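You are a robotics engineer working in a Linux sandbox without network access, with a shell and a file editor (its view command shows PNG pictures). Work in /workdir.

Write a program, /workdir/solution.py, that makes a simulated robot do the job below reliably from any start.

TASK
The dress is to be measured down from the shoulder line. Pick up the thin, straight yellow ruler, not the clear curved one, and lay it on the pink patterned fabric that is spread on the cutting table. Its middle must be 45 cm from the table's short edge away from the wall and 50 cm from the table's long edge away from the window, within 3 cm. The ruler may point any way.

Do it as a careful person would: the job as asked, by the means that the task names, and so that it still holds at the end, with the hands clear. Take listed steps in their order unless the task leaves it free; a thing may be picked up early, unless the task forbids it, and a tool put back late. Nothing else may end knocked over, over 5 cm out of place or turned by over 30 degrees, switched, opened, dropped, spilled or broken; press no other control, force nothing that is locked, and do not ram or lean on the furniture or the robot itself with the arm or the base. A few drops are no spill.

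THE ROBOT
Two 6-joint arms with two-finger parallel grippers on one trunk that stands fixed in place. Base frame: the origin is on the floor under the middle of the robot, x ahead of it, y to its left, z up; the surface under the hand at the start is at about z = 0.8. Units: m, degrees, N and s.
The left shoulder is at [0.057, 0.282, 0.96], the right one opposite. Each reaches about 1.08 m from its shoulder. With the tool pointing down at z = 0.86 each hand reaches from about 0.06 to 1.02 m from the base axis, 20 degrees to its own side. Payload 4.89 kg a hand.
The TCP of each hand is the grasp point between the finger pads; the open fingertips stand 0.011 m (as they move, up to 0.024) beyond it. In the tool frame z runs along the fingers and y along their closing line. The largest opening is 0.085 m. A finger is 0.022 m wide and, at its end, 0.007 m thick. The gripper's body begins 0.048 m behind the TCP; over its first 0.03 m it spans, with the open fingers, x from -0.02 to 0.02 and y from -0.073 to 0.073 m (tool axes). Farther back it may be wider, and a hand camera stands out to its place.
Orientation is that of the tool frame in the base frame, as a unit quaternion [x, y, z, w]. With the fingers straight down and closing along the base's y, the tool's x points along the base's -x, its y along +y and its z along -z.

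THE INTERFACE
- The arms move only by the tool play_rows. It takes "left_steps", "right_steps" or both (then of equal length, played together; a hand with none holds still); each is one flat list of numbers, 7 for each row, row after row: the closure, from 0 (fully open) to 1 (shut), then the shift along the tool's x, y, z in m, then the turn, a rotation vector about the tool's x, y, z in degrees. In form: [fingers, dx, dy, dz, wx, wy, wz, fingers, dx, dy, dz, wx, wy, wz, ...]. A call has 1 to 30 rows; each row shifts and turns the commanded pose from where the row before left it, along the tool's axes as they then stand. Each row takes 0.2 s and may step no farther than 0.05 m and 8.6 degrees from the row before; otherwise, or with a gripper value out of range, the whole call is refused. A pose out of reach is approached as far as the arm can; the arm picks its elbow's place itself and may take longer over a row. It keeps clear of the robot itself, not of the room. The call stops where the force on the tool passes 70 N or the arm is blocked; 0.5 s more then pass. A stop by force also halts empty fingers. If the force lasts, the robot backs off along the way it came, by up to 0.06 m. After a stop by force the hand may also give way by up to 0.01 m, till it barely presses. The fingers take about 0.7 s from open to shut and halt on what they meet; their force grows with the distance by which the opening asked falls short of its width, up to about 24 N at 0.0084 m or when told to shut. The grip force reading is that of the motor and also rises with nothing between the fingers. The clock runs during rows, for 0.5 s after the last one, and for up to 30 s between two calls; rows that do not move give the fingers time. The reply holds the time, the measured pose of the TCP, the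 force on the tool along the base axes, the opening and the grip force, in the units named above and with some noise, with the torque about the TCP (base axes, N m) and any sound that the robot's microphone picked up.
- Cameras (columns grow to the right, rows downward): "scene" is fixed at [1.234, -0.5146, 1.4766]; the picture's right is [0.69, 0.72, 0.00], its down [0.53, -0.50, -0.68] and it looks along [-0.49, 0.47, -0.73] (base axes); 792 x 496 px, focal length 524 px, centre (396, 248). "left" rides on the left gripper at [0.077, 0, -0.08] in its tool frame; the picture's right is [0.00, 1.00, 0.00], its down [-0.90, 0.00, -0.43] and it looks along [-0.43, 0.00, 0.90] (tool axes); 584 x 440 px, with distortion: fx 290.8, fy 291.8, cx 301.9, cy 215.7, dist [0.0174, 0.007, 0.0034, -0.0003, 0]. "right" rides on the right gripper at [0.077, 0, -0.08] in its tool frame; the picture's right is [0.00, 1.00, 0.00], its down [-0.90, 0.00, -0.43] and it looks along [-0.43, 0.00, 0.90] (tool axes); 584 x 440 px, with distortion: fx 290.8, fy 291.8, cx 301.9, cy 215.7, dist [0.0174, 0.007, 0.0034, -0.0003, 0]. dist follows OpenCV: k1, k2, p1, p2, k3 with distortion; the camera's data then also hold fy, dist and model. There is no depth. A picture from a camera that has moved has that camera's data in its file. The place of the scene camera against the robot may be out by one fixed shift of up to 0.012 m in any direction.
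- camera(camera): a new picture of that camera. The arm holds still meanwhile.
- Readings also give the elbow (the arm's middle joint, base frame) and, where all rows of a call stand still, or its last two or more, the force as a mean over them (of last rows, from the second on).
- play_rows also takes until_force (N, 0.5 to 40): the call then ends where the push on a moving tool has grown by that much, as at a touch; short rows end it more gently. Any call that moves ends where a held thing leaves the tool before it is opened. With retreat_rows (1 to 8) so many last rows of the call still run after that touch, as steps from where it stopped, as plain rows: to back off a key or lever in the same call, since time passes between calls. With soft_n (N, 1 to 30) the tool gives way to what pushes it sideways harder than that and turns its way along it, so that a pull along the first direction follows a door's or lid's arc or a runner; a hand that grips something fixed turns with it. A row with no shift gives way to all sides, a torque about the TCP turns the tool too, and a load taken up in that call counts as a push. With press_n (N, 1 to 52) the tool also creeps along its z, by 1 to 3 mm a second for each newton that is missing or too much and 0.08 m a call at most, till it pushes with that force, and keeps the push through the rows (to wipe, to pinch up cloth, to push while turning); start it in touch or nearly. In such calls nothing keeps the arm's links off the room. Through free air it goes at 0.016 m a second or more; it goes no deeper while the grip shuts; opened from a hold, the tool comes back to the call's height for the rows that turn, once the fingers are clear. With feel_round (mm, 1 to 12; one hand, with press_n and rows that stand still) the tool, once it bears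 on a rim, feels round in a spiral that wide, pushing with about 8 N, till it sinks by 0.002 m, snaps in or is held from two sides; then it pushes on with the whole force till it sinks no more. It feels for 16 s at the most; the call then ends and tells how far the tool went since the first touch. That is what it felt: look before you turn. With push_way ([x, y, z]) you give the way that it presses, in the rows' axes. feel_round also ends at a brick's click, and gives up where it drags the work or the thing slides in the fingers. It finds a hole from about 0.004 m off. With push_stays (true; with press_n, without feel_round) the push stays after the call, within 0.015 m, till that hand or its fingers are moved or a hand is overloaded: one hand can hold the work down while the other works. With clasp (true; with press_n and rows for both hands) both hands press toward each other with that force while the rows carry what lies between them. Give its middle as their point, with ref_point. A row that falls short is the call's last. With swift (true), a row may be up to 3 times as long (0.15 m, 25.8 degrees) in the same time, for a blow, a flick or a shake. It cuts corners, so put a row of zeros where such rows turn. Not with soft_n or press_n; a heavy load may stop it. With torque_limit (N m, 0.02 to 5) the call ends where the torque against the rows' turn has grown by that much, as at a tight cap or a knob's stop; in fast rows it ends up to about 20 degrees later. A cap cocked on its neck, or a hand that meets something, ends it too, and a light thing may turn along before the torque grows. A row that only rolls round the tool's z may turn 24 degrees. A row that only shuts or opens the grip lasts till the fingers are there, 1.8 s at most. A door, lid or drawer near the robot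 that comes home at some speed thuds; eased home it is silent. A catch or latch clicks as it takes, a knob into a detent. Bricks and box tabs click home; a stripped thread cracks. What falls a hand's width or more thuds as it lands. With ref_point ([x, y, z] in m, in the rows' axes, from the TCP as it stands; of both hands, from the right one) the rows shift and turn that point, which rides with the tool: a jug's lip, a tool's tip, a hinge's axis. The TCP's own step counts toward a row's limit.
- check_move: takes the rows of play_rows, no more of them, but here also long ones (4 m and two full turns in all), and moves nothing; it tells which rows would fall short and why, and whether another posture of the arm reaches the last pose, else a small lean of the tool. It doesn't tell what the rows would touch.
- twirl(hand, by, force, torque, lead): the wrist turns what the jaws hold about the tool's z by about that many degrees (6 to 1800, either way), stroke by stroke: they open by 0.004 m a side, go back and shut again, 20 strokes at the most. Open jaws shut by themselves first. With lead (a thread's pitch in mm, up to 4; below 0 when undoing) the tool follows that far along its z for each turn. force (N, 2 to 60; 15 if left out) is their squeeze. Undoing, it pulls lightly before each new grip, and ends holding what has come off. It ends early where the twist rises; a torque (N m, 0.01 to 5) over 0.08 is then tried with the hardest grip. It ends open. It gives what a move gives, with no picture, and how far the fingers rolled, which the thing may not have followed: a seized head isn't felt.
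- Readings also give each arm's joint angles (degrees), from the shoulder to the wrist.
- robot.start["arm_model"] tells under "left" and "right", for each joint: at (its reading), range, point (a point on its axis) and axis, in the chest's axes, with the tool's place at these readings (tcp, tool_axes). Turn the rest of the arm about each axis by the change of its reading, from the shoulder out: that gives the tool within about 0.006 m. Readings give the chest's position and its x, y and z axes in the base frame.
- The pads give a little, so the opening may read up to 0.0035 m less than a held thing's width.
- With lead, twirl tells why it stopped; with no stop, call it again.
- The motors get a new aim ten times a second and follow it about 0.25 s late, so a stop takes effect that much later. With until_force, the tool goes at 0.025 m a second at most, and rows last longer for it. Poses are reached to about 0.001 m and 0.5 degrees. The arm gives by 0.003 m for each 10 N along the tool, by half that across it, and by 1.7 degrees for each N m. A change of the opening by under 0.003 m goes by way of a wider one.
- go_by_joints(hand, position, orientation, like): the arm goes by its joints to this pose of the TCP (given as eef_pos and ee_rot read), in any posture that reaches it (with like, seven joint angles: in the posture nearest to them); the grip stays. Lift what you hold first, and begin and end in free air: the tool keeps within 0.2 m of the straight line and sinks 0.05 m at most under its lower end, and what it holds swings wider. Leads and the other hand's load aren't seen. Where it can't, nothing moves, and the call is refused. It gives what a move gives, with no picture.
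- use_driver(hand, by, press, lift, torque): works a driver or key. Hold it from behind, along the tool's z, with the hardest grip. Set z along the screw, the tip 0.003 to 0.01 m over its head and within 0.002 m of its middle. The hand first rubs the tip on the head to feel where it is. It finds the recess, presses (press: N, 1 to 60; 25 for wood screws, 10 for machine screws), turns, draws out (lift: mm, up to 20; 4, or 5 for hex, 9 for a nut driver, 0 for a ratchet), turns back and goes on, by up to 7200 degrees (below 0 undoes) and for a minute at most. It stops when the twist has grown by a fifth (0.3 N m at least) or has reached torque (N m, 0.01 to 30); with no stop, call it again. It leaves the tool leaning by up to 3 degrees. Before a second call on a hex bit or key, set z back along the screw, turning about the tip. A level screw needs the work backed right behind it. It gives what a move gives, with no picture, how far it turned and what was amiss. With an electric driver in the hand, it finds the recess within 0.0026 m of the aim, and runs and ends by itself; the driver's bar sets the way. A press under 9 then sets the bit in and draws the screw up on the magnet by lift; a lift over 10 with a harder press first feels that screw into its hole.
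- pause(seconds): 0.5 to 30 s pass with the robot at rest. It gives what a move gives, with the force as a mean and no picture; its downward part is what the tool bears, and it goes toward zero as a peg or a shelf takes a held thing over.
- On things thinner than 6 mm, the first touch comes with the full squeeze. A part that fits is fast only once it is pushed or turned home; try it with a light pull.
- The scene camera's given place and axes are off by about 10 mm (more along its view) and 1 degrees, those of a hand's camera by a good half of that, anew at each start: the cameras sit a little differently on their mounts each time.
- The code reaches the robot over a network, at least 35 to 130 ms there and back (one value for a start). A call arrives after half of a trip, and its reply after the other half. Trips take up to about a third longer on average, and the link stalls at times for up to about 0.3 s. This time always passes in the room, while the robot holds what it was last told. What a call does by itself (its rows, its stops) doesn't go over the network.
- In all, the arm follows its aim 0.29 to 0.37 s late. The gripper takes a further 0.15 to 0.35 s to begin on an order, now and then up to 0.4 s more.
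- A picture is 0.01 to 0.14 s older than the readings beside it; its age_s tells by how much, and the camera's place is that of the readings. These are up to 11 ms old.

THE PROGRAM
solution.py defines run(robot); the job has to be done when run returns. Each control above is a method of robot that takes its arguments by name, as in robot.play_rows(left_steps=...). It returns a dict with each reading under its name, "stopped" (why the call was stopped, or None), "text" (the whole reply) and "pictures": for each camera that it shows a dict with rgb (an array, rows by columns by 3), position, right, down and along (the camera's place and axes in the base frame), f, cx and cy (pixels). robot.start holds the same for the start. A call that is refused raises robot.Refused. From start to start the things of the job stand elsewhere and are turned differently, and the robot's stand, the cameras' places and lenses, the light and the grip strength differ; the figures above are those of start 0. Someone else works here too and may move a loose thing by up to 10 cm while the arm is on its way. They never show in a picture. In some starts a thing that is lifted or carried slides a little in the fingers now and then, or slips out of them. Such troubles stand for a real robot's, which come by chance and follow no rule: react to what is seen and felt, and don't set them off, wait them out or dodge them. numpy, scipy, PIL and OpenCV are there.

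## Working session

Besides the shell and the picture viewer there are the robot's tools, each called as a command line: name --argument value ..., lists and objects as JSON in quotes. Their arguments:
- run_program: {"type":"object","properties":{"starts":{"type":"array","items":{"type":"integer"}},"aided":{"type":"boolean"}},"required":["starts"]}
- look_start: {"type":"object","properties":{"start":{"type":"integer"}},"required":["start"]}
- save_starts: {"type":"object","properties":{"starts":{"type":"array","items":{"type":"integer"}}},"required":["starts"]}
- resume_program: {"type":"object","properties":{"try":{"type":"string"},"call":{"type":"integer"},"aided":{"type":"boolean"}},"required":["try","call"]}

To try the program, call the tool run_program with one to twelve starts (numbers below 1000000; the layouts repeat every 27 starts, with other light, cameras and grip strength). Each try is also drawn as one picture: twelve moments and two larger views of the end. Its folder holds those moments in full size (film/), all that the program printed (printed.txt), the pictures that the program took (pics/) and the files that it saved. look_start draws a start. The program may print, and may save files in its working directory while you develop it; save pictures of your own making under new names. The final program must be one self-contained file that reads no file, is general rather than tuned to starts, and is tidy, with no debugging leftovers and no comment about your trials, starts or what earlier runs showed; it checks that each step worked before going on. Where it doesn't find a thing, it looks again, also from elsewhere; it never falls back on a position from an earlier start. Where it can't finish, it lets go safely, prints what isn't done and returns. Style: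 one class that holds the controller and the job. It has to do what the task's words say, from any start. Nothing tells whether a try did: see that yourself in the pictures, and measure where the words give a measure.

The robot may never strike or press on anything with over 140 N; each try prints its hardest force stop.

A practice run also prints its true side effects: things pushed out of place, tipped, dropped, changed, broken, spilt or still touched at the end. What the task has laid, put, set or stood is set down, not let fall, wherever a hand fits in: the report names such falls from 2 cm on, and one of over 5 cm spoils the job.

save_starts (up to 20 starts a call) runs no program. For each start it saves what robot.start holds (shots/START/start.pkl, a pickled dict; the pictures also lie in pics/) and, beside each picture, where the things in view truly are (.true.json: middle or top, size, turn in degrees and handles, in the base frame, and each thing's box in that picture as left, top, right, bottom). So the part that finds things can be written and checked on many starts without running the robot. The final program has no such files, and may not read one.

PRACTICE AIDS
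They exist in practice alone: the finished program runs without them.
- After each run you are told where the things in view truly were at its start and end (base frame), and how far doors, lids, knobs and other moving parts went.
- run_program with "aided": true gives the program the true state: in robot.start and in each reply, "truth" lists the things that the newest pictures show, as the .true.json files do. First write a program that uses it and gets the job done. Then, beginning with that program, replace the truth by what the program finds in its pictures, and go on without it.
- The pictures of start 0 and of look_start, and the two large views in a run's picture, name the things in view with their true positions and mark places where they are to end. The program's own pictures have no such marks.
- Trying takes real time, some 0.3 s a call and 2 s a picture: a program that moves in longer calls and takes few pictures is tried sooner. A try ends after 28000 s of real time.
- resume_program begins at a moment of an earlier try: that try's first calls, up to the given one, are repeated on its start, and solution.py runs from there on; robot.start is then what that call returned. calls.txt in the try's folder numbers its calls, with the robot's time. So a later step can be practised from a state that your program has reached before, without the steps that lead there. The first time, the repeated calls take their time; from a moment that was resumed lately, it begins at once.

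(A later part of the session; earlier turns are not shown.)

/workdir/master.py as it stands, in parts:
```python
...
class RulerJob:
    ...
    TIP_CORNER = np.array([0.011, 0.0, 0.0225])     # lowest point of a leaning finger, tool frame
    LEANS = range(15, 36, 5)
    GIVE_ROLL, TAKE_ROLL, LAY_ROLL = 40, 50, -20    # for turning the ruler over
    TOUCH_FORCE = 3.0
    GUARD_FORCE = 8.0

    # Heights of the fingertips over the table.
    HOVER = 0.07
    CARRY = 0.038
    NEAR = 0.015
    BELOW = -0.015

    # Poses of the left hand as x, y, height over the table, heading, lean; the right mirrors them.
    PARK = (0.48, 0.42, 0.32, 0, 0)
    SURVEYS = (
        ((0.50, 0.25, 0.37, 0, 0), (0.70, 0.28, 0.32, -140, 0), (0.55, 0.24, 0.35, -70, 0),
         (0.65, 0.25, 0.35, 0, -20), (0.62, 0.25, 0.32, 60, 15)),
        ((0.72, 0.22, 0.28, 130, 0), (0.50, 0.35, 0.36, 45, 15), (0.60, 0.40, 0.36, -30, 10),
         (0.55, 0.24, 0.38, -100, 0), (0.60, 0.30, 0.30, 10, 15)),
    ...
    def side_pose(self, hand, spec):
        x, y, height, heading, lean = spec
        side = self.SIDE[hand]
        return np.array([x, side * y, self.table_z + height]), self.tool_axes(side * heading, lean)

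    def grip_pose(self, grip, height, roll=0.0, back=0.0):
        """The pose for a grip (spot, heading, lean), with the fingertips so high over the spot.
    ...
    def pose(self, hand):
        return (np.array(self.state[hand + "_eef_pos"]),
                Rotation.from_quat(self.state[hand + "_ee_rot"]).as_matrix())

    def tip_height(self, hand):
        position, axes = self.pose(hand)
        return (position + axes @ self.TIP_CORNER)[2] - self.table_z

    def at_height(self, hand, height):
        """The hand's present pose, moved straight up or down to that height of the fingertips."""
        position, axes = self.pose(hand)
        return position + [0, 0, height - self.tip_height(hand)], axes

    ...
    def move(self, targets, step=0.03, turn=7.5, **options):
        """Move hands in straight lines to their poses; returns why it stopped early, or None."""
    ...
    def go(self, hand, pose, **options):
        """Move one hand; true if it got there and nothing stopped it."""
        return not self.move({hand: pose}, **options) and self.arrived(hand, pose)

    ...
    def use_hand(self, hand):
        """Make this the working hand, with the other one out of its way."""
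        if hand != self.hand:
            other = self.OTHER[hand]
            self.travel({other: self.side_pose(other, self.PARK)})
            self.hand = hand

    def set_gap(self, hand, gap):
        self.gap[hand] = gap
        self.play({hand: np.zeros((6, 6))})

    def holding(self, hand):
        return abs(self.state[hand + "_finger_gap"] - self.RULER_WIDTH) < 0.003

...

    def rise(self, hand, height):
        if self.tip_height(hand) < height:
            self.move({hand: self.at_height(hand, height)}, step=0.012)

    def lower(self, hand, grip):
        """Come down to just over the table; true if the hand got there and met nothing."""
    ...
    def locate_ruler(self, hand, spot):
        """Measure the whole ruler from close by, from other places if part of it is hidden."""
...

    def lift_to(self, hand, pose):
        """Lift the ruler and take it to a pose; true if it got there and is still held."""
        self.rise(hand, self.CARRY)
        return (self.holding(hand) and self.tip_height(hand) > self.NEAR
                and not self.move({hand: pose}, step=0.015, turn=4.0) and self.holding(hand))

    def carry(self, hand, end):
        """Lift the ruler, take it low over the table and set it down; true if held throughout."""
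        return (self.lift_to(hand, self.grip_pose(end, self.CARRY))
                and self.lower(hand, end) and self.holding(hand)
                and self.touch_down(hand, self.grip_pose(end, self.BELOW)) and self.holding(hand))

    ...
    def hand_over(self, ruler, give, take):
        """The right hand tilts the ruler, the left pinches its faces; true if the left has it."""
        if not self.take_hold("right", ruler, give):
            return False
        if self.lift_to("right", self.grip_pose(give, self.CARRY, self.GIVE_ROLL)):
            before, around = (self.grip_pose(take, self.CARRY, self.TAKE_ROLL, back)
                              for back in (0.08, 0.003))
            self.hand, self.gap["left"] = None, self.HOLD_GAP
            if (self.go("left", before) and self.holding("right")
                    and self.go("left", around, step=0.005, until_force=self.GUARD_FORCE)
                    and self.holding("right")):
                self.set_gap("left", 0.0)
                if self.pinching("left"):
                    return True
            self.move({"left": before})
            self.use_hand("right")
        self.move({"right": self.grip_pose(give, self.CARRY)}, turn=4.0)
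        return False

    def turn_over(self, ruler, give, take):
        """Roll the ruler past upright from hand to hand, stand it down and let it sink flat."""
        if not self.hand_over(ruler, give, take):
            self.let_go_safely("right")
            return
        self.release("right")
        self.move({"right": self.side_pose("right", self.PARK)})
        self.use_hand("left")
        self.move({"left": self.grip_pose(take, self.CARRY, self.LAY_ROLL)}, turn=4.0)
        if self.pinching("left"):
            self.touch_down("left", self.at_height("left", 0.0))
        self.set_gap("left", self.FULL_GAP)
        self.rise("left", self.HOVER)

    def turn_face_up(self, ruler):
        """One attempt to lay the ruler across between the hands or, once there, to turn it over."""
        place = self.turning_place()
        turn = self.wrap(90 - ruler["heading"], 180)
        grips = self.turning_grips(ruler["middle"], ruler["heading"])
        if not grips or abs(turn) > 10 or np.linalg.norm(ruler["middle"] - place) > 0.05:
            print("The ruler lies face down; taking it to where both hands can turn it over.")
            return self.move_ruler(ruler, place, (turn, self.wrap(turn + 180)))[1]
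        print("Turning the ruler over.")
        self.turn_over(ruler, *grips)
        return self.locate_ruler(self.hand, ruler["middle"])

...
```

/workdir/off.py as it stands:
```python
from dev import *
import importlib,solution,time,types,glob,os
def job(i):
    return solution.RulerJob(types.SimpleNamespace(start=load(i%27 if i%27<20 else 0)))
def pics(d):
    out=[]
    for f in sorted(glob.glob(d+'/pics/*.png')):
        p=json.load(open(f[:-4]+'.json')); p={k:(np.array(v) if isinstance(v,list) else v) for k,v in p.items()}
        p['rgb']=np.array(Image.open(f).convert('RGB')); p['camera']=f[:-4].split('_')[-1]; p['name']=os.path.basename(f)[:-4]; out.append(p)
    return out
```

```bash
cd /workdir; python3 - <<'E'
s=open('master.py').read()
def rep(a,b):
    global s
    assert s.count(a)==1,(s.count(a),a)
    s=s.replace(a,b)
rep("""    CARRY = 0.038
""","""    CARRY = 0.038
    LOW = 0.026
""")
rep('''    def rise(self, hand, height):
        if self.tip_height(hand) < height:
            self.move({hand: self.at_height(hand, height)}, step=0.012)
''','''    def rise(self, hand, height):
        """Bring the fingertips straight up to at least that height; true if they got there."""
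        return (self.tip_height(hand) >= height
                or self.go(hand, self.at_height(hand, height), step=0.012))
''')
rep('''    def lift_to(self, hand, pose):
        """Lift the ruler and take it to a pose; true if it got there and is still held."""
        self.rise(hand, self.CARRY)
        return (self.holding(hand) and self.tip_height(hand) > self.NEAR
''','''    def lift_to(self, hand, height, pose):
        """Lift the ruler so high and take it to a pose; true if it got there and is still held."""
        return (self.rise(hand, height) and self.holding(hand)
''')
rep('''        return (self.lift_to(hand, self.grip_pose(end, self.CARRY))
''','''        far = np.linalg.norm(self.pose(hand)[0][:2] - end[0]) > 0.09
        return (self.lift_to(hand, self.CARRY if far else self.LOW, self.grip_pose(end, self.LOW))
''')
rep('''self.lift_to("right", self.grip_pose(give''','''self.lift_to("right", self.CARRY, self.grip_pose(give''')
rep('''            self.use_hand("right")
''','''            self.move({"left": self.side_pose("left", self.PARK)})
''')
rep('''        self.use_hand("left")
''','')
rep('''        if not self.hand_over(ruler, give, take):
''','''        if not self.hand_over(ruler, give, take):
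            print("The left hand did not get the ruler; looking for it again.")
''')
rep('''self.locate_ruler(self.hand, ruler["middle"])''','''self.locate_ruler(self.hand or "left", ruler["middle"])''')
open('master.py','w').write(s)
E
awk 'length>100' master.py; cp master.py solution.py; python3 -m pyflakes solution.py 2>&1 | head; sed -n '1,75p' solution.py; sed -n '/def shows_scale/,$p' solution.py; cat cov.py
```

```text
python3.13: No module named pyflakes
"""Lay the straight yellow ruler on the fabric, at a place measured from two edges of the table."""
import itertools

import cv2
import numpy as np
from scipy.optimize import least_squares
from scipy.spatial.transform import Rotation


class RulerJob:
    """Controller and job. Lengths are in m, angles in degrees, places in the base frame.

    A pose is (position, axes) of the tool. A step that cannot go on raises RuntimeError.
    """

    FROM_SHORT_EDGE = 0.45
    FROM_LONG_EDGE = 0.50
    TOLERANCE = 0.03
    GOOD_ENOUGH = 0.012     # leaves the rest of the tolerance for errors of measurement
    ATTEMPTS = 32
    TURNING_ATTEMPTS = 24   # after so many, a ruler that is still face down is laid as it is

    RULER_LENGTH = 0.312
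    RULER_WIDTH = 0.034
    RULER_THICKNESS = 0.003
    SATURATIONS = (0.48, 0.36, 0.25)    # the lower ones take in parts that glare has paled
    SCALE_CONTRAST = 0.05
    NOMINAL_TABLE_Z = 0.8

    SIDE = {"left": 1, "right": -1}
    OTHER = {"left": "right", "right": "left"}
    CAMERAS = ("left", "right", "scene")
    FULL_GAP = 0.085
    READY_GAP = 0.054
    SNUG_GAP = 0.039
    HOLD_GAP = 0.028        # squeezes the ruler, but can neither stand it on edge nor pinch fabric
    TIP_CORNER = np.array([0.011, 0.0, 0.0225])     # lowest point of a leaning finger, tool frame
    LEANS = range(15, 36, 5)
    GIVE_ROLL, TAKE_ROLL, LAY_ROLL = 40, 50, -20    # for turning the ruler over
    TOUCH_FORCE = 3.0
    GUARD_FORCE = 8.0

    # Heights of the fingertips over the table.
    HOVER = 0.07
    CARRY = 0.038
    LOW = 0.026
    NEAR = 0.015
    BELOW = -0.015

    # Poses of the left hand as x, y, height over the table, heading, lean; the right mirrors them.
    PARK = (0.48, 0.42, 0.32, 0, 0)
    SURVEYS = (
        ((0.50, 0.25, 0.37, 0, 0), (0.70, 0.28, 0.32, -140, 0), (0.55, 0.24, 0.35, -70, 0),
         (0.65, 0.25, 0.35, 0, -20), (0.62, 0.25, 0.32, 60, 15)),
        ((0.72, 0.22, 0.28, 130, 0), (0.50, 0.35, 0.36, 45, 15), (0.60, 0.40, 0.36, -30, 10),
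         (0.55, 0.24, 0.38, -100, 0), (0.60, 0.30, 0.30, 10, 15)),
    )

    def __init__(self, robot):
        self.robot = robot
        self.state = robot.start
        self.gap = {hand: self.FULL_GAP for hand in self.SIDE}
        self.arm = {hand: self.measure_arm(hand) for hand in self.SIDE}
        self.hand = None
        self.mount = {camera: np.zeros(6) for camera in self.CAMERAS}
        self.white = {camera: np.ones(3) for camera in self.CAMERAS}
        self.table_z = self.NOMINAL_TABLE_Z
        self.corner = None
        self.extent = None
        self.fabric = None
        self.goal = None
        self.handled = False
        self.failed_grips = []

    # ------------------------------------------------------------------ geometry
    def shows_scale(self, picture, strip):
        """Whether the printed face is up: its figures make a darker band along the ruler."""
        along, across = np.arange(-0.13, 0.13, 0.001), np.linspace(-0.012, 0.012, 49)
        points = self.grid(strip["middle"], strip["heading"], along, across)
        light = self.colours_at(picture, points, self.RULER_THICKNESS)[..., :2].mean(axis=2) + 1e-3
        profile = np.median(light / light.mean(axis=1, keepdims=True), axis=0)
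        rims = np.maximum.accumulate(profile), np.maximum.accumulate(profile[::-1])[::-1]
        return (np.minimum(*rims) - profile).max() > self.SCALE_CONTRAST

    def look_at(self, hand, spot, swing, height):
        """Picture a spot from above, with the fingers out of the way; None if out of reach."""
        heading = self.heading_of(self.from_base(hand, spot)) + swing
        for lean in (10, *self.LEANS):
            back = height * np.tan(np.radians(lean + 12))
            pose = (np.append(spot - back * self.unit(heading), self.table_z + height),
                    self.tool_axes(heading, lean))
            if self.reaches(hand, pose):
                self.use_hand(hand)
                self.gap[hand] = self.FULL_GAP
                self.travel({hand: pose})
                return self.picture(hand)
        return None

    def search_ruler(self):
        """Draw both hands back and sweep the table with all cameras for a glimpse of the ruler."""
        for spec in (self.PARK, *itertools.chain(*self.SURVEYS)):
            self.pose_both(spec)
            strip = self.best_strip(self.see_ruler(self.picture(c)) for c in self.CAMERAS)
            if strip:
                self.pose_both(self.PARK)
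                return strip
        raise RuntimeError("the yellow ruler was not found")

    def locate_ruler(self, hand, spot):
        """Measure the whole ruler from close by, from other places if part of it is hidden."""
        for slack in (0.01, 0.02, 0.03):
            for swing, height in ((0, 0.30), (-25, 0.34), (25, 0.26)):
                picture = self.look_at(hand, spot, swing, height)
                strip = picture and self.see_ruler(picture)
                if strip and self.length_error(strip) < slack:
                    return dict(strip, face_up=self.shows_scale(picture, strip))
                strip = strip or self.see_ruler(self.picture("scene")) or self.search_ruler()
                spot = strip["middle"]
            if self.handled:
                self.brush_over(strip)
            hand = self.OTHER[hand]
        raise RuntimeError("the yellow ruler could not be seen whole")

    def still_there(self, hand, ruler):
        """Whether the hand's camera shows the ruler where the hand is going for it."""
        strip = self.trace_strip(self.picture(hand), ruler["middle"], ruler["heading"])
        if not strip:
            return False
        shift = ruler["middle"] - strip["middle"]
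        return (abs(shift @ self.unit(strip["heading"] + 90)) < 0.007
                and abs(shift @ self.unit(strip["heading"])) < self.length_error(strip) / 2 + 0.02
                and abs(self.wrap(strip["heading"] - ruler["heading"], 180)) < 5)

    # ------------------------------------------------------------------ planning

    def spot_cost(self, spot, heading):
        """What speaks against gripping here: the fabric's border between the fingers, or a miss."""
        corners = self.grid(spot, heading, np.array([-0.016, 0.016]), np.array([-0.038, 0.038]))
        depths = [self.inside_fabric(point) for point in corners.reshape(-1, 2)]
        misses = sum(np.linalg.norm(spot - failed) < 0.02 for failed in self.failed_grips)
        return 3 * (min(depths) < 0.004 and max(depths) > -0.004) + 2 * misses

    def can_grip(self, hand, grip):
        return all(self.reaches(hand, self.grip_pose(grip, height)) for height in (self.HOVER, 0))

    def way_to(self, hand, grip, offset, target, turns):
        """The grip that has the ruler's middle on the target after the least of the turns, or None.

        The ruler's middle lies offset ahead of the fingers.
        """
        spot, heading, lean = grip
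        for turn in sorted(turns, key=abs):
            end = target - offset * self.unit(heading + turn)
            if all(self.can_grip(hand, (spot + share * (end - spot), heading + share * turn, lean))
                   for share in (1, 0.75, 0.5, 0.25)):
                return end, heading + turn, lean
        return None

    def plan(self, ruler, place, turns):
        """The hand and its grips at the ruler and at the place; None if the ruler is out of reach.

        The grip is as upright and central as reach allows: leaning the tool along the ruler and
        gripping short of its middle both add reach. If that is not enough for the place, the ruler
        is laid short of it first, to be taken anew from there.
        """
        choices = []
        for flip, offset in itertools.product((0, 180), np.linspace(-0.135, 0.135, 19)):
            heading = ruler["heading"] + flip
            spot = ruler["middle"] - offset * self.unit(heading)
            spot_cost = self.spot_cost(spot, heading) + (offset / 0.045) ** 2
            for hand, lean, short in itertools.product(self.SIDE, self.LEANS, (0, 0.08, 0.16)):
                cost = spot_cost + (lean / 22) ** 4 + 100 * short + 0.2 * (hand != self.hand)
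                choices.append((cost, hand, (spot, heading, lean), offset, short))
        for _, hand, grip, offset, short in sorted(choices, key=lambda choice: choice[0]):
            target = place * (1 - short / np.linalg.norm(place))
            end = self.can_grip(hand, grip) and self.way_to(hand, grip, offset, target, turns)
            if end:
                return hand, grip, end
        return None

    def turning_grips(self, middle, heading):
        """The right and the left hand's grip for turning the ruler over; None if out of reach."""
        heading = 90 + self.wrap(heading - 90, 180)
        give = middle - 0.04 * self.unit(heading), heading, self.LEANS[0]
        take = middle + 0.06 * self.unit(heading), heading + 180, 0
        reached = all(self.reaches(hand, self.grip_pose(grip, self.HOVER, roll))
                      for hand, grip, roll in (("right", give, self.GIVE_ROLL),
                                               ("left", take, self.TAKE_ROLL),
                                               ("left", take, self.LAY_ROLL)))
        return (give, take) if reached else None

    def turning_place(self):
        """The place farthest from the table's edges where both hands have reach to spare."""
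        places = self.grid(np.zeros(2), 0, np.arange(0.55, 0.9, 0.01), np.array([-0.1, -0.05]))
        ends = np.outer([-0.5, 0.5], [0, self.RULER_LENGTH])
        places = [place for place in places.reshape(-1, 2)
                  if self.turning_grips(place + [0.03, 0], 90)
                  and self.on_table(place + ends).all()]
        return max(places, key=lambda p: self.from_edges(self.corner, p).min(), default=None)

    # ------------------------------------------------------------------ the job

    def point_at(self, spots):
        """Hold shut fingertips over the first spot; returns the hand and its grip for each spot."""
        hand = self.nearest_hand(spots[0])
        heading = self.heading_of(self.from_base(hand, spots[0]))
        for lean in self.LEANS:
            grips = [(spot, heading, lean) for spot in spots]
            if all(self.can_grip(hand, grip) for grip in grips):
                self.use_hand(hand)
                self.gap[hand] = 0.0
                self.travel({hand: self.grip_pose(grips[0], self.HOVER)})
                return hand, grips
        raise RuntimeError("the ruler is out of reach")

    def brush_over(self, ruler):
        """Tip the ruler flat, should it stand on its edge, with a low pass; returns the hand."""
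        spots = [ruler["middle"] + k * self.unit(ruler["heading"] + 90) for k in (-0.055, 0.055)]
        hand, (first, last) = self.point_at(sorted(spots, key=np.linalg.norm))
        if self.lower(hand, first):
            self.lower(hand, last)
        self.rise(hand, self.HOVER)
        return hand

    def draw_nearer(self, ruler):
        """Draw the ruler into reach with shut fingertips on its near end; returns the hand."""
        ends = [ruler["middle"] + k * self.unit(ruler["heading"]) for k in (-0.12, 0.12)]
        spot = min(ends, key=lambda p: np.linalg.norm(self.from_base(self.nearest_hand(p), p)))
        hand, (grip,) = self.point_at([spot])
        if self.lower(hand, grip) and self.touch_down(hand, self.grip_pose(grip, self.BELOW)):
            press, pull = [0, 0, -0.002], np.append(-0.005 * self.unit(grip[1]), 0)
            shifts = np.array([press] + [pull] * 16) @ self.pose(hand)[1]
            self.play({hand: np.pad(shifts, ((0, 0), (0, 3)))}, until_force=2 * self.GUARD_FORCE)
        self.rise(hand, self.HOVER)
        return hand

    def take_hold(self, hand, ruler, grip):
        """Set the fingertips on the table either side of the ruler and shut them; true if held."""
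        self.use_hand(hand)
        self.gap[hand] = self.READY_GAP
        self.travel({hand: self.grip_pose(grip, self.HOVER)})
        if (self.lower(hand, grip) and self.still_there(hand, ruler)
                and self.touch_down(hand, self.grip_pose(grip, self.BELOW))
                and self.still_there(hand, ruler)):
            # The fingers reach farther as they close; rising meanwhile keeps them from dragging.
            self.gap[hand] = self.SNUG_GAP
            self.rise(hand, self.tip_height(hand) + 0.003)
            self.set_gap(hand, self.SNUG_GAP)
            if self.touch_down(hand, self.at_height(hand, self.BELOW)):
                self.set_gap(hand, self.HOLD_GAP)
                self.handled = True
        self.failed_grips = [] if self.holding(hand) else self.failed_grips + [grip[0]]
        return self.holding(hand)

    def lift_to(self, hand, height, pose):
        """Lift the ruler so high and take it to a pose; true if it got there and is still held."""
        return (self.rise(hand, height) and self.holding(hand)
                and not self.move({hand: pose}, step=0.015, turn=4.0) and self.holding(hand))

    def carry(self, hand, end):
        """Lift the ruler, take it low over the table and set it down; true if held throughout."""
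        far = np.linalg.norm(self.pose(hand)[0][:2] - end[0]) > 0.09
        return (self.lift_to(hand, self.CARRY if far else self.LOW, self.grip_pose(end, self.LOW))
                and self.lower(hand, end) and self.holding(hand)
                and self.touch_down(hand, self.grip_pose(end, self.BELOW)) and self.holding(hand))

    def release(self, hand):
        """Open the fingers a little and lift them clear."""
        if self.gap[hand] < self.READY_GAP:
            self.set_gap(hand, self.READY_GAP)
            if self.holding(hand):
                self.set_gap(hand, self.FULL_GAP)
        self.rise(hand, self.HOVER)

    def let_go_safely(self, hand):
        """Set down whatever is still between the fingers, right where it is, and release it."""
        if self.pinching(hand):
            self.touch_down(hand, self.at_height(hand, self.BELOW))
        self.release(hand)

    def move_ruler(self, ruler, place, turns=range(-140, 141, 10)):
        """One attempt; returns whether the ruler was set down as planned, and how it now lies."""
        plan = self.plan(ruler, place, turns)
        if not plan:
            print("No grip reaches the ruler; drawing it nearer.")
            return False, self.locate_ruler(self.draw_nearer(ruler), ruler["middle"])
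        hand, grip, end = plan
        if not self.take_hold(hand, ruler, grip):
            print("The fingers did not get the ruler; looking for it again.")
        elif self.carry(hand, end):
            self.release(hand)
            return True, self.locate_ruler(hand, place)
        elif self.holding(hand):
            print("The hand did not get through with the ruler; setting it down to start anew.")
        else:
            print("The ruler slipped out of the fingers; looking for it again.")
        self.let_go_safely(hand)
        return False, self.locate_ruler(hand, self.pose(hand)[0][:2])

    def hand_over(self, ruler, give, take):
        """The right hand tilts the ruler, the left pinches its faces; true if the left has it."""
        if not self.take_hold("right", ruler, give):
            return False
        if self.lift_to("right", self.CARRY, self.grip_pose(give, self.CARRY, self.GIVE_ROLL)):
            before, around = (self.grip_pose(take, self.CARRY, self.TAKE_ROLL, back)
                              for back in (0.08, 0.003))
            self.hand, self.gap["left"] = None, self.HOLD_GAP
            if (self.go("left", before) and self.holding("right")
                    and self.go("left", around, step=0.005, until_force=self.GUARD_FORCE)
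                    and self.holding("right")):
                self.set_gap("left", 0.0)
                if self.pinching("left"):
                    return True
            self.move({"left": before})
            self.move({"left": self.side_pose("left", self.PARK)})
        self.move({"right": self.grip_pose(give, self.CARRY)}, turn=4.0)
        return False

    def turn_over(self, ruler, give, take):
        """Roll the ruler past upright from hand to hand, stand it down and let it sink flat."""
        if not self.hand_over(ruler, give, take):
            print("The left hand did not get the ruler; looking for it again.")
            self.let_go_safely("right")
            return
        self.release("right")
        self.move({"right": self.side_pose("right", self.PARK)})
        self.move({"left": self.grip_pose(take, self.CARRY, self.LAY_ROLL)}, turn=4.0)
        if self.pinching("left"):
            self.touch_down("left", self.at_height("left", 0.0))
        self.set_gap("left", self.FULL_GAP)
        self.rise("left", self.HOVER)

    def turn_face_up(self, ruler):
        """One attempt to lay the ruler across between the hands or, once there, to turn it over."""
        place = self.turning_place()
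        turn = self.wrap(90 - ruler["heading"], 180)
        grips = self.turning_grips(ruler["middle"], ruler["heading"])
        if not grips or abs(turn) > 10 or np.linalg.norm(ruler["middle"] - place) > 0.05:
            print("The ruler lies face down; taking it to where both hands can turn it over.")
            return self.move_ruler(ruler, place, (turn, self.wrap(turn + 180)))[1]
        print("Turning the ruler over.")
        self.turn_over(ruler, *grips)
        return self.locate_ruler(self.hand or "left", ruler["middle"])

    def lay_ruler(self):
        """Move the ruler till it is seen at the goal; returns how far off its middle is."""
        pictures = self.survey() + [self.picture("scene")]
        glimpse = next(filter(None, map(self.see_ruler, reversed(pictures))), None)
        spot = (glimpse or self.search_ruler())["middle"]
        ruler = self.locate_ruler(self.nearest_hand(spot), spot)
        can_turn = self.turning_place() is not None
        for attempt in range(self.ATTEMPTS):
            if self.handled and len(self.failed_grips) > 1:
                ruler = self.locate_ruler(self.brush_over(ruler), ruler["middle"])
            if not ruler["face_up"] and can_turn and attempt < self.TURNING_ATTEMPTS:
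                laid, ruler = False, self.turn_face_up(ruler)
            else:
                laid, ruler = self.move_ruler(ruler, self.goal)
            miss = np.linalg.norm(ruler["middle"] - self.goal)
            if laid and miss < self.GOOD_ENOUGH:
                break
        if miss > self.TOLERANCE:
            raise RuntimeError(f"its middle is still {100 * miss:.1f} cm off")
        if not ruler["face_up"]:
            raise RuntimeError("it is at its place but lies face down")
        return miss

    def run(self):
        try:
            miss = self.lay_ruler()
            print(f"Done: the ruler lies on the fabric, {100 * miss:.1f} cm from its place.")
        except (RuntimeError, self.robot.Refused) as reason:
            print(f"Not done: the ruler is not confirmed to lie as asked; {reason}.")
            for hand in self.SIDE:
                self.let_go_safely(hand)


def run(robot):
    RulerJob(robot).run()
from off import *
import collections
rng=np.random.default_rng(0); T=[]
for i in (0,1,2,3,5,11,17):
    j=job(i); c,u,v,g=frame_from_brush(things(i)['clothes brush']); j.goal=g; j.hand='right'
    j.fabric=np.array([c+a*u+b*v for a,b in((.26,.39),(1.6,.39),(1.6,.98),(.26,.98))],'f')
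    for name in ('start','moved','dropped'):
        C=collections.Counter(); L=[];O=[]
        for k in range(40):
            m=c+rng.uniform(.36,.74)*u+rng.uniform(.26,.372)*v; h=j.heading_of(u)
            if name=='moved': m=m+0.1*j.unit(rng.uniform(0,360)); h+=rng.uniform(-12,12)
            if name=='dropped': m=m+(g-m)*rng.uniform(.5,1.05); h=rng.uniform(-50,40)
            n=0; m0=m
            try:
                while n<4:
                    t=time.time(); hand,gr,end=j.plan({'middle':m,'heading':h}); T.append(time.time()-t); n+=1
                    off=(m-gr[0])@j.unit(gr[1]); m=end[0]+off*j.unit(end[1]); h=end[1]; L.append(gr[2]);O.append(abs(off))
                    if np.linalg.norm(m-g)<.001: break
                C[n]+=1
            except RuntimeError: C['X']+=1; print('   X',m0.round(3),round(h))
        print(i,name,dict(C),'lean',np.median(L),max(L),'off %.3f %.3f'%(np.median(O),max(O)))
print(max(T),np.mean(T))
```

```bash
cd /workdir; python3 - <<'E'
s=open('master.py').read()
def rep(a,b):
    global s
    assert s.count(a)==1,(s.count(a),a)
    s=s.replace(a,b)
rep("# squeezes the ruler, but can neither stand it on edge nor pinch fabric","# squeezes the ruler, yet is too wide to stand it on its edge")
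rep('''    def lift_to(self, hand, height, pose):
        """Lift the ruler so high and take it to a pose; true if it got there and is still held."""
        return (self.rise(hand, height) and self.holding(hand)
''','''    def lift_to(self, hand, pose):
        """Lift the ruler and take it to a pose; true if it got there and is still held."""
        return (self.rise(hand, self.CARRY) and self.holding(hand)
''')
rep('''        far = np.linalg.norm(self.pose(hand)[0][:2] - end[0]) > 0.09
        return (self.lift_to(hand, self.CARRY if far else self.LOW, self.grip_pose(end, self.LOW))
''','''        return (self.lift_to(hand, self.grip_pose(end, self.LOW))
''')
rep('''self.lift_to("right", self.CARRY, self.grip_pose(give''','''self.lift_to("right", self.grip_pose(give''')
rep('''        elif self.holding(hand):
            print("The hand did not get through with the ruler; setting it down to start anew.")
        else:
            print("The ruler slipped out of the fingers; looking for it again.")
''','''        else:
            self.set_gap(hand, self.HOLD_GAP)       # gives empty fingers time to close
            print("The hand was stopped; setting the ruler down." if self.holding(hand)
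                  else "The ruler slipped out of the fingers; looking for it again.")
''')
rep("either side of the ruler and shut them; true if held.","either side of the ruler and grip it; true if held.")
open('master.py','w').write(s)
E
awk 'length>100' master.py; cp master.py solution.py; python3 -c "import solution"; grep -nE "^\s*while " solution.py
```

```text
(no output)
```

run_program --starts '[27,28,29,30,31,32,33,35,37,39,43,44]'

```text
start 27: the program ran to its end; ended at 72 s after 42 calls; force stops 0; side effects: none; picture: runs/014_start27/film.png
truly, at the start (base frame, m): ruler middle [0.953, -0.196, 0.801], turned -45.0 degrees; cutting table top [1.179, 0.003, 0.8], turned -45.0 degrees; clothes brush middle [0.414, 0.067, 0.816], turned -33.0 degrees; curved ruler middle [0.719, 0.379, 0.801], turned -52.0 degrees
truly, at the end (base frame, m): ruler middle [0.935, 0.098, 0.803], turned 30.0 degrees; cutting table top [1.179, 0.003, 0.8], turned -45.0 degrees; curved ruler middle [0.719, 0.379, 0.801], turned -52.0 degrees
The fingers did not get the ruler; looking for it again.
Done: the ruler lies on the fabric, 0.1 cm from its place.

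start 28: the program ran to its end; ended at 58 s after 36 calls; force stops 0; side effects: none; picture: runs/014_start28/film.png
truly, at the start (base frame, m): ruler middle [0.966, -0.245, 0.801], turned -45.0 degrees; cutting table top [1.179, -0.069, 0.8], turned -45.0 degrees; curved ruler middle [0.704, 0.245, 0.801], turned -52.0 degrees; clothes brush middle [0.414, -0.004, 0.816], turned -33.0 degrees
truly, at the end (base frame, m): ruler middle [0.936, 0.028, 0.803], turned 5.0 degrees; cutting table top [1.179, -0.069, 0.8], turned -45.0 degrees; curved ruler middle [0.704, 0.245, 0.801], turned -52.0 degrees
Done: the ruler lies on the fabric, 0.2 cm from its place.

start 29: the program ran to its end; ended at 76 s after 43 calls; force stops 0; side effects: none; picture: runs/014_start29/film.png
truly, at the start (base frame, m): ruler middle [0.897, -0.099, 0.801], turned -45.0 degrees; cutting table top [1.143, 0.038, 0.8], turned -45.0 degrees; curved ruler middle [0.636, 0.319, 0.801], turned -52.0 degrees
truly, at the end (base frame, m): ruler middle [0.897, 0.132, 0.803], turned -47.0 degrees; cutting table top [1.143, 0.038, 0.8], turned -45.0 degrees; curved ruler middle [0.636, 0.319, 0.801], turned -52.0 degrees
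The fingers did not get the ruler; looking for it again.
Done: the ruler lies on the fabric, 0.1 cm from its place.

start 30: the program ran to its end; ended at 62 s after 37 calls; force stops 0; side effects: none; picture: runs/014_start30/film.png
truly, at the start (base frame, m): ruler middle [0.817, 0.033, 0.801], turned -90.0 degrees; cutting table top [1.085, -0.282, 0.8], turned -90.0 degrees; clothes brush middle [0.59, 0.305, 0.816], turned -78.0 degrees; curved ruler middle [1.062, 0.275, 0.801], turned -97.0 degrees
truly, at the end (base frame, m): ruler middle [0.98, -0.038, 0.803], turned -150.0 degrees; cutting table top [1.085, -0.282, 0.8], turned -90.0 degrees; clothes brush middle [0.59, 0.305, 0.816], turned -78.0 degrees
Done: the ruler lies on the fabric, 0.3 cm from its place.

start 31: the program ran to its end; ended at 63 s after 37 calls; force stops 0; side effects: none; picture: runs/014_start31/film.png
truly, at the start (base frame, m): ruler middle [0.913, -0.064, 0.801], turned -45.0 degrees; cutting table top [1.179, 0.002, 0.8], turned -45.0 degrees; curved ruler middle [0.796, 0.408, 0.801], turned -52.0 degrees; clothes brush middle [0.414, 0.067, 0.816], turned -33.0 degrees
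truly, at the end (base frame, m): ruler middle [0.932, 0.098, 0.803], turned -46.0 degrees; cutting table top [1.179, 0.002, 0.8], turned -45.0 degrees; curved ruler middle [0.796, 0.408, 0.801], turned -52.0 degrees
Done: the ruler lies on the fabric, 0.1 cm from its place.

start 32: the program ran to its end; ended at 127 s after 74 calls; force stops 0; side effects: none; picture: runs/014_start32/film.png
truly, at the start (base frame, m): ruler middle [0.786, 0.042, 0.801], turned -45.0 degrees; curved ruler middle [0.808, 0.42, 0.801], turned -52.0 degrees; clothes brush middle [0.449, 0.103, 0.816], turned -33.0 degrees
truly, at the end (base frame, m): ruler middle [0.97, 0.132, 0.803], turned -43.0 degrees; cutting table top [1.214, 0.037, 0.8], turned -45.0 degrees; curved ruler middle [0.808, 0.42, 0.801], turned -52.0 degrees
The fingers did not get the ruler; looking for it again.
The ruler slipped out of the fingers; looking for it again.
The ruler slipped out of the fingers; looking for it again.
Done: the ruler lies on the fabric, 0.3 cm from its place.

start 33: the program ran to its end; ended at 63 s after 37 calls; force stops 0; side effects: none; picture: runs/014_start33/film.png
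truly, at the start (base frame, m): ruler middle [0.827, -0.074, 0.801], turned -45.0 degrees; curved ruler middle [0.715, 0.312, 0.801], turned -52.0 degrees; clothes brush middle [0.414, -0.004, 0.816], turned -33.0 degrees
truly, at the end (base frame, m): ruler middle [0.933, 0.025, 0.803], turned -35.0 degrees; cutting table top [1.179, -0.069, 0.8], turned -45.0 degrees; curved ruler middle [0.715, 0.312, 0.801], turned -52.0 degrees
Done: the ruler lies on the fabric, 0.4 cm from its place.

start 35: the program ran to its end; ended at 60 s after 36 calls; force stops 0; side effects: none; picture: runs/014_start35/film.png
truly, at the start (base frame, m): ruler middle [0.961, -0.213, 0.801], turned -45.0 degrees; cutting table top [1.179, 0.002, 0.8], turned -45.0 degrees; curved ruler middle [0.682, 0.294, 0.801], turned -52.0 degrees; clothes brush middle [0.414, 0.067, 0.816], turned -33.0 degrees
truly, at the end (base frame, m): ruler middle [0.932, 0.099, 0.803], turned 25.0 degrees; cutting table top [1.179, 0.002, 0.8], turned -45.0 degrees; curved ruler middle [0.682, 0.294, 0.801], turned -52.0 degrees
Done: the ruler lies on the fabric, 0.2 cm from its place.

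start 37: the program ran to its end; ended at 83 s after 51 calls; force stops 0; side effects: none; picture: runs/014_start37/film.png
truly, at the start (base frame, m): ruler middle [0.885, 0.015, 0.801], turned -45.0 degrees; curved ruler middle [0.802, 0.413, 0.801], turned -52.0 degrees; clothes brush middle [0.449, 0.103, 0.816], turned -33.0 degrees
truly, at the end (base frame, m): ruler middle [0.97, 0.134, 0.803], turned -35.0 degrees; cutting table top [1.214, 0.037, 0.8], turned -45.0 degrees; curved ruler middle [0.802, 0.413, 0.801], turned -52.0 degrees
The ruler slipped out of the fingers; looking for it again.
Done: the ruler lies on the fabric, 0.1 cm from its place.

start 39: the program ran to its end; ended at 148 s after 84 calls; force stops 0; side effects: none; picture: runs/014_start39/film.png
truly, at the start (base frame, m): ruler middle [0.912, -0.212, 0.801], turned -45.0 degrees; cutting table top [1.179, 0.002, 0.8], turned -45.0 degrees; clothes brush middle [0.414, 0.067, 0.816], turned -33.0 degrees; curved ruler middle [0.766, 0.378, 0.801], turned -52.0 degrees
truly, at the end (base frame, m): ruler middle [0.934, 0.099, 0.803], turned -22.0 degrees; cutting table top [1.179, 0.002, 0.8], turned -45.0 degrees; curved ruler middle [0.766, 0.378, 0.801], turned -52.0 degrees
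The ruler slipped out of the fingers; looking for it again.
The ruler slipped out of the fingers; looking for it again.
The ruler slipped out of the fingers; looking for it again.
Done: the ruler lies on the fabric, 0.1 cm from its place.

start 43: the program ran to its end; ended at 63 s after 36 calls; force stops 0; side effects: none; picture: runs/014_start43/film.png
truly, at the start (base frame, m): ruler middle [0.965, -0.263, 0.801], turned -45.0 degrees; curved ruler middle [0.692, 0.305, 0.801], turned -52.0 degrees; clothes brush middle [0.414, 0.067, 0.816], turned -33.0 degrees
truly, at the end (base frame, m): ruler middle [0.935, 0.098, 0.803], turned 25.0 degrees; cutting table top [1.179, 0.003, 0.8], turned -45.0 degrees; curved ruler middle [0.692, 0.305, 0.801], turned -52.0 degrees
Done: the ruler lies on the fabric, 0.1 cm from its place.

start 44: the program ran to its end; ended at 65 s after 37 calls; force stops 0; side effects: none; picture: runs/014_start44/film.png
truly, at the start (base frame, m): ruler middle [0.849, -0.049, 0.801], turned -90.0 degrees; cutting table top [1.085, -0.182, 0.8], turned -90.0 degrees; clothes brush middle [0.59, 0.405, 0.816], turned -78.0 degrees; green tape measure middle [0.806, -0.661, 0.802], its own corners [[0.767, -0.597, 0.8], [0.821, -0.569, 0.8], [0.802, -0.573, 0.8], [0.749, -0.604, 0.8]], 97% lying open
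truly, at the end (base frame, m): ruler middle [0.981, 0.057, 0.803], turned -40.0 degrees; cutting table top [1.085, -0.182, 0.8], turned -90.0 degrees; curved ruler middle [0.986, 0.375, 0.801], turned -97.0 degrees
Done: the ruler lies on the fabric, 0.3 cm from its place.
```

```bash
cd /workdir; cmp solution.py master.py && echo same; wc -l solution.py; grep -n "while" solution.py
```

```text
same
841 solution.py
708:            # The fingers reach farther as they close; rising meanwhile keeps them from dragging.
```

run_program --starts '[20,21,22,23,24,25,26,41,42,45,61,73]' --aided false

```text
start 20: the program ran to its end; ended at 58 s after 36 calls; force stops 0; side effects: none; picture: runs/015_start20/film.png
truly, at the start (base frame, m): ruler middle [0.688, 0.066, 0.801], turned -45.0 degrees; curved ruler middle [0.75, 0.433, 0.801], turned -52.0 degrees; clothes brush middle [0.378, 0.103, 0.816], turned -33.0 degrees
truly, at the end (base frame, m): ruler middle [0.9, 0.133, 0.803], turned -45.0 degrees; cutting table top [1.143, 0.037, 0.8], turned -45.0 degrees; curved ruler middle [0.75, 0.433, 0.801], turned -52.0 degrees
Done: the ruler lies on the fabric, 0.2 cm from its place.

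start 21: the program ran to its end; ended at 88 s after 52 calls; force stops 0; side effects: none; picture: runs/015_start21/film.png
truly, at the start (base frame, m): ruler middle [0.909, -0.06, 0.801], turned -45.0 degrees; cutting table top [1.179, 0.002, 0.8], turned -45.0 degrees; curved ruler middle [0.703, 0.314, 0.801], turned -52.0 degrees; clothes brush middle [0.414, 0.067, 0.816], turned -33.0 degrees
truly, at the end (base frame, m): ruler middle [0.935, 0.097, 0.803], turned -45.0 degrees; cutting table top [1.179, 0.002, 0.8], turned -45.0 degrees; curved ruler middle [0.703, 0.314, 0.801], turned -52.0 degrees
The ruler slipped out of the fingers; looking for it again.
Done: the ruler lies on the fabric, 0.3 cm from its place.

start 22: the program ran to its end; ended at 63 s after 37 calls; force stops 0; side effects: none; picture: runs/015_start22/film.png
truly, at the start (base frame, m): ruler middle [0.955, -0.1, 0.801], turned -45.0 degrees; curved ruler middle [0.674, 0.286, 0.801], turned -52.0 degrees; clothes brush middle [0.414, 0.067, 0.816], turned -33.0 degrees
truly, at the end (base frame, m): ruler middle [0.936, 0.097, 0.803], turned -45.0 degrees; cutting table top [1.179, 0.003, 0.8], turned -45.0 degrees; curved ruler middle [0.674, 0.286, 0.801], turned -52.0 degrees
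Done: the ruler lies on the fabric, 0.1 cm from its place.

start 23: the program ran to its end; ended at 59 s after 36 calls; force stops 0; side effects: none; picture: runs/015_start23/film.png
truly, at the start (base frame, m): ruler middle [0.803, 0.01, 0.801], turned -45.0 degrees; curved ruler middle [0.706, 0.392, 0.801], turned -52.0 degrees; clothes brush middle [0.414, 0.067, 0.816], turned -33.0 degrees
truly, at the end (base frame, m): ruler middle [0.934, 0.098, 0.803], turned -45.0 degrees; cutting table top [1.179, 0.002, 0.8], turned -45.0 degrees; curved ruler middle [0.706, 0.392, 0.801], turned -52.0 degrees
Done: the ruler lies on the fabric, 0.2 cm from its place.

start 24: the program ran to its end; ended at 58 s after 36 calls; force stops 0; side effects: none; picture: runs/015_start24/film.png
truly, at the start (base frame, m): ruler middle [0.745, 0.064, 0.801], turned -45.0 degrees; curved ruler middle [0.795, 0.478, 0.801], turned -52.0 degrees; clothes brush middle [0.414, 0.138, 0.816], turned -33.0 degrees
truly, at the end (base frame, m): ruler middle [0.933, 0.17, 0.803], turned -45.0 degrees; cutting table top [1.179, 0.073, 0.8], turned -45.0 degrees; curved ruler middle [0.795, 0.478, 0.801], turned -52.0 degrees
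Done: the ruler lies on the fabric, 0.1 cm from its place.

start 25: the program ran to its end; ended at 63 s after 37 calls; force stops 0; side effects: none; picture: runs/015_start25/film.png
truly, at the start (base frame, m): ruler middle [0.842, -0.15, 0.801], turned -45.0 degrees; cutting table top [1.179, 0.003, 0.8], turned -45.0 degrees; clothes brush middle [0.414, 0.067, 0.816], turned -33.0 degrees; curved ruler middle [0.687, 0.411, 0.801], turned -52.0 degrees
truly, at the end (base frame, m): ruler middle [0.934, 0.098, 0.803], turned -45.0 degrees; cutting table top [1.179, 0.003, 0.8], turned -45.0 degrees; curved ruler middle [0.687, 0.411, 0.801], turned -52.0 degrees
Done: the ruler lies on the fabric, 0.2 cm from its place.

start 26: the program ran to its end; ended at 71 s after 44 calls; force stops 0; side effects: none; picture: runs/015_start26/film.png
truly, at the start (base frame, m): ruler middle [0.719, 0.035, 0.801], turned -45.0 degrees; cutting table top [1.143, 0.037, 0.8], turned -45.0 degrees; curved ruler middle [0.664, 0.347, 0.801], turned -52.0 degrees; clothes brush middle [0.378, 0.103, 0.816], turned -33.0 degrees
truly, at the end (base frame, m): ruler middle [0.9, 0.133, 0.803], turned -46.0 degrees; cutting table top [1.143, 0.037, 0.8], turned -45.0 degrees; curved ruler middle [0.664, 0.347, 0.801], turned -52.0 degrees
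The fingers did not get the ruler; looking for it again.
Done: the ruler lies on the fabric, 0.0 cm from its place.

start 41: the program ran to its end; ended at 60 s after 36 calls; force stops 0; side effects: none; picture: runs/015_start41/film.png
truly, at the start (base frame, m): ruler middle [0.895, -0.194, 0.801], turned -45.0 degrees; cutting table top [1.179, 0.003, 0.8], turned -45.0 degrees; clothes brush middle [0.414, 0.067, 0.816], turned -33.0 degrees; curved ruler middle [0.68, 0.293, 0.801], turned -52.0 degrees
truly, at the end (base frame, m): ruler middle [0.935, 0.101, 0.803], turned 25.0 degrees; cutting table top [1.179, 0.003, 0.8], turned -45.0 degrees; curved ruler middle [0.68, 0.293, 0.801], turned -52.0 degrees
Done: the ruler lies on the fabric, 0.3 cm from its place.

start 42: the program ran to its end; ended at 126 s after 74 calls; force stops 0; side effects: none; picture: runs/015_start42/film.png
truly, at the start (base frame, m): ruler middle [0.947, -0.242, 0.801], turned -45.0 degrees; curved ruler middle [0.766, 0.332, 0.801], turned -52.0 degrees; clothes brush middle [0.414, 0.067, 0.816], turned -33.0 degrees
truly, at the end (base frame, m): ruler middle [0.933, 0.097, 0.803], turned 20.0 degrees; cutting table top [1.179, 0.003, 0.8], turned -45.0 degrees; curved ruler middle [0.766, 0.332, 0.801], turned -52.0 degrees
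The fingers did not get the ruler; looking for it again.
The ruler slipped out of the fingers; looking for it again.
The ruler slipped out of the fingers; looking for it again.
Done: the ruler lies on the fabric, 0.2 cm from its place.

start 45: the program ran to its end; ended at 89 s after 51 calls; force stops 0; side effects: none; picture: runs/015_start45/film.png
truly, at the start (base frame, m): ruler middle [0.936, -0.198, 0.801], turned -45.0 degrees; cutting table top [1.143, 0.038, 0.8], turned -45.0 degrees; clothes brush middle [0.378, 0.103, 0.816], turned -33.0 degrees; curved ruler middle [0.73, 0.413, 0.801], turned -52.0 degrees
truly, at the end (base frame, m): ruler middle [0.898, 0.132, 0.803], turned 15.0 degrees; cutting table top [1.143, 0.038, 0.8], turned -45.0 degrees; curved ruler middle [0.73, 0.413, 0.801], turned -52.0 degrees
The ruler slipped out of the fingers; looking for it again.
Done: the ruler lies on the fabric, 0.3 cm from its place.

start 61: the program ran to its end; ended at 59 s after 36 calls; force stops 0; side effects: none; picture: runs/015_start61/film.png
truly, at the start (base frame, m): ruler middle [0.757, 0.078, 0.801], turned -45.0 degrees; cutting table top [1.143, 0.037, 0.8], turned -45.0 degrees; curved ruler middle [0.643, 0.326, 0.801], turned -52.0 degrees; clothes brush middle [0.378, 0.103, 0.816], turned -33.0 degrees
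truly, at the end (base frame, m): ruler middle [0.901, 0.132, 0.803], turned -45.0 degrees; cutting table top [1.143, 0.037, 0.8], turned -45.0 degrees; curved ruler middle [0.643, 0.326, 0.801], turned -52.0 degrees
Done: the ruler lies on the fabric, 0.2 cm from its place.

start 73: the program ran to its end; ended at 61 s after 36 calls; force stops 0; side effects: none; picture: runs/015_start73/film.png
truly, at the start (base frame, m): ruler middle [0.675, 0.029, 0.801], turned -45.0 degrees; curved ruler middle [0.732, 0.415, 0.801], turned -52.0 degrees
truly, at the end (base frame, m): ruler middle [0.898, 0.134, 0.803], turned -45.0 degrees; cutting table top [1.143, 0.038, 0.8], turned -45.0 degrees; curved ruler middle [0.732, 0.415, 0.801], turned -52.0 degrees
Done: the ruler lies on the fabric, 0.1 cm from its place.
```

```bash
cd /workdir; python3 -c "
import numpy as np
d={20:((.9,.133),(1.143,.037)),21:((.935,.097),(1.179,.002)),22:((.936,.097),(1.179,.003)),23:((.934,.098),(1.179,.002)),24:((.933,.17),(1.179,.073)),25:((.934,.098),(1.179,.003)),26:((.9,.133),(1.143,.037)),41:((.935,.101),(1.179,.003)),42:((.933,.097),(1.179,.003)),45:((.898,.132),(1.143,.038)),61:((.901,.132),(1.143,.037)),73:((.898,.134),(1.143,.038))}
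for k,(r,t) in d.items(): print(k, round(1000*np.linalg.norm(np.array(r)-np.array(t)-np.array([-.246,.097])),1),'mm')
"; for s in 21 26 42 45; do echo == $s; cat runs/015_start$s/printed.txt; ls runs/015_start$s runs/015_start$s/film; done
```

```text
20 3.2 mm
21 2.8 mm
22 4.2 mm
23 1.4 mm
24 0.0 mm
25 2.2 mm
26 3.2 mm
41 2.2 mm
42 3.0 mm
45 3.2 mm
61 4.5 mm
73 1.4 mm
== 21
The ruler slipped out of the fingers; looking for it again.
Done: the ruler lies on the fabric, 0.3 cm from its place.
runs/015_start21:
calls.txt
film
film.png
pics
printed.txt
solution.py

runs/015_start21/film:
00_0s.png
01_7s.png
02_18s.png
03_24s.png
04_33s.png
05_40s.png
06_52s.png
07_58s.png
08_65s.png
09_72s.png
10_84s.png
11_88s.png
== 26
The fingers did not get the ruler; looking for it again.
Done: the ruler lies on the fabric, 0.0 cm from its place.
runs/015_start26:
calls.txt
film
film.png
pics
printed.txt
solution.py

runs/015_start26/film:
00_0s.png
01_7s.png
02_12s.png
03_18s.png
04_24s.png
05_30s.png
06_41s.png
07_47s.png
08_54s.png
09_60s.png
10_67s.png
11_71s.png
== 42
The fingers did not get the ruler; looking for it again.
The ruler slipped out of the fingers; looking for it again.
The ruler slipped out of the fingers; looking for it again.
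Done: the ruler lies on the fabric, 0.2 cm from its place.
runs/015_start42:
calls.txt
film
film.png
pics
printed.txt
solution.py

runs/015_start42/film:
00_0s.png
01_13s.png
02_24s.png
03_36s.png
04_49s.png
05_60s.png
06_65s.png
07_78s.png
08_90s.png
09_103s.png
10_116s.png
11_126s.png
== 45
The ruler slipped out of the fingers; looking for it again.
Done: the ruler lies on the fabric, 0.3 cm from its place.
runs/015_start45:
calls.txt
film
film.png
pics
printed.txt
solution.py

runs/015_start45/film:
00_0s.png
01_7s.png
02_18s.png
03_24s.png
04_30s.png
05_37s.png
06_49s.png
07_56s.png
08_64s.png
09_71s.png
10_84s.png
11_89s.png
```

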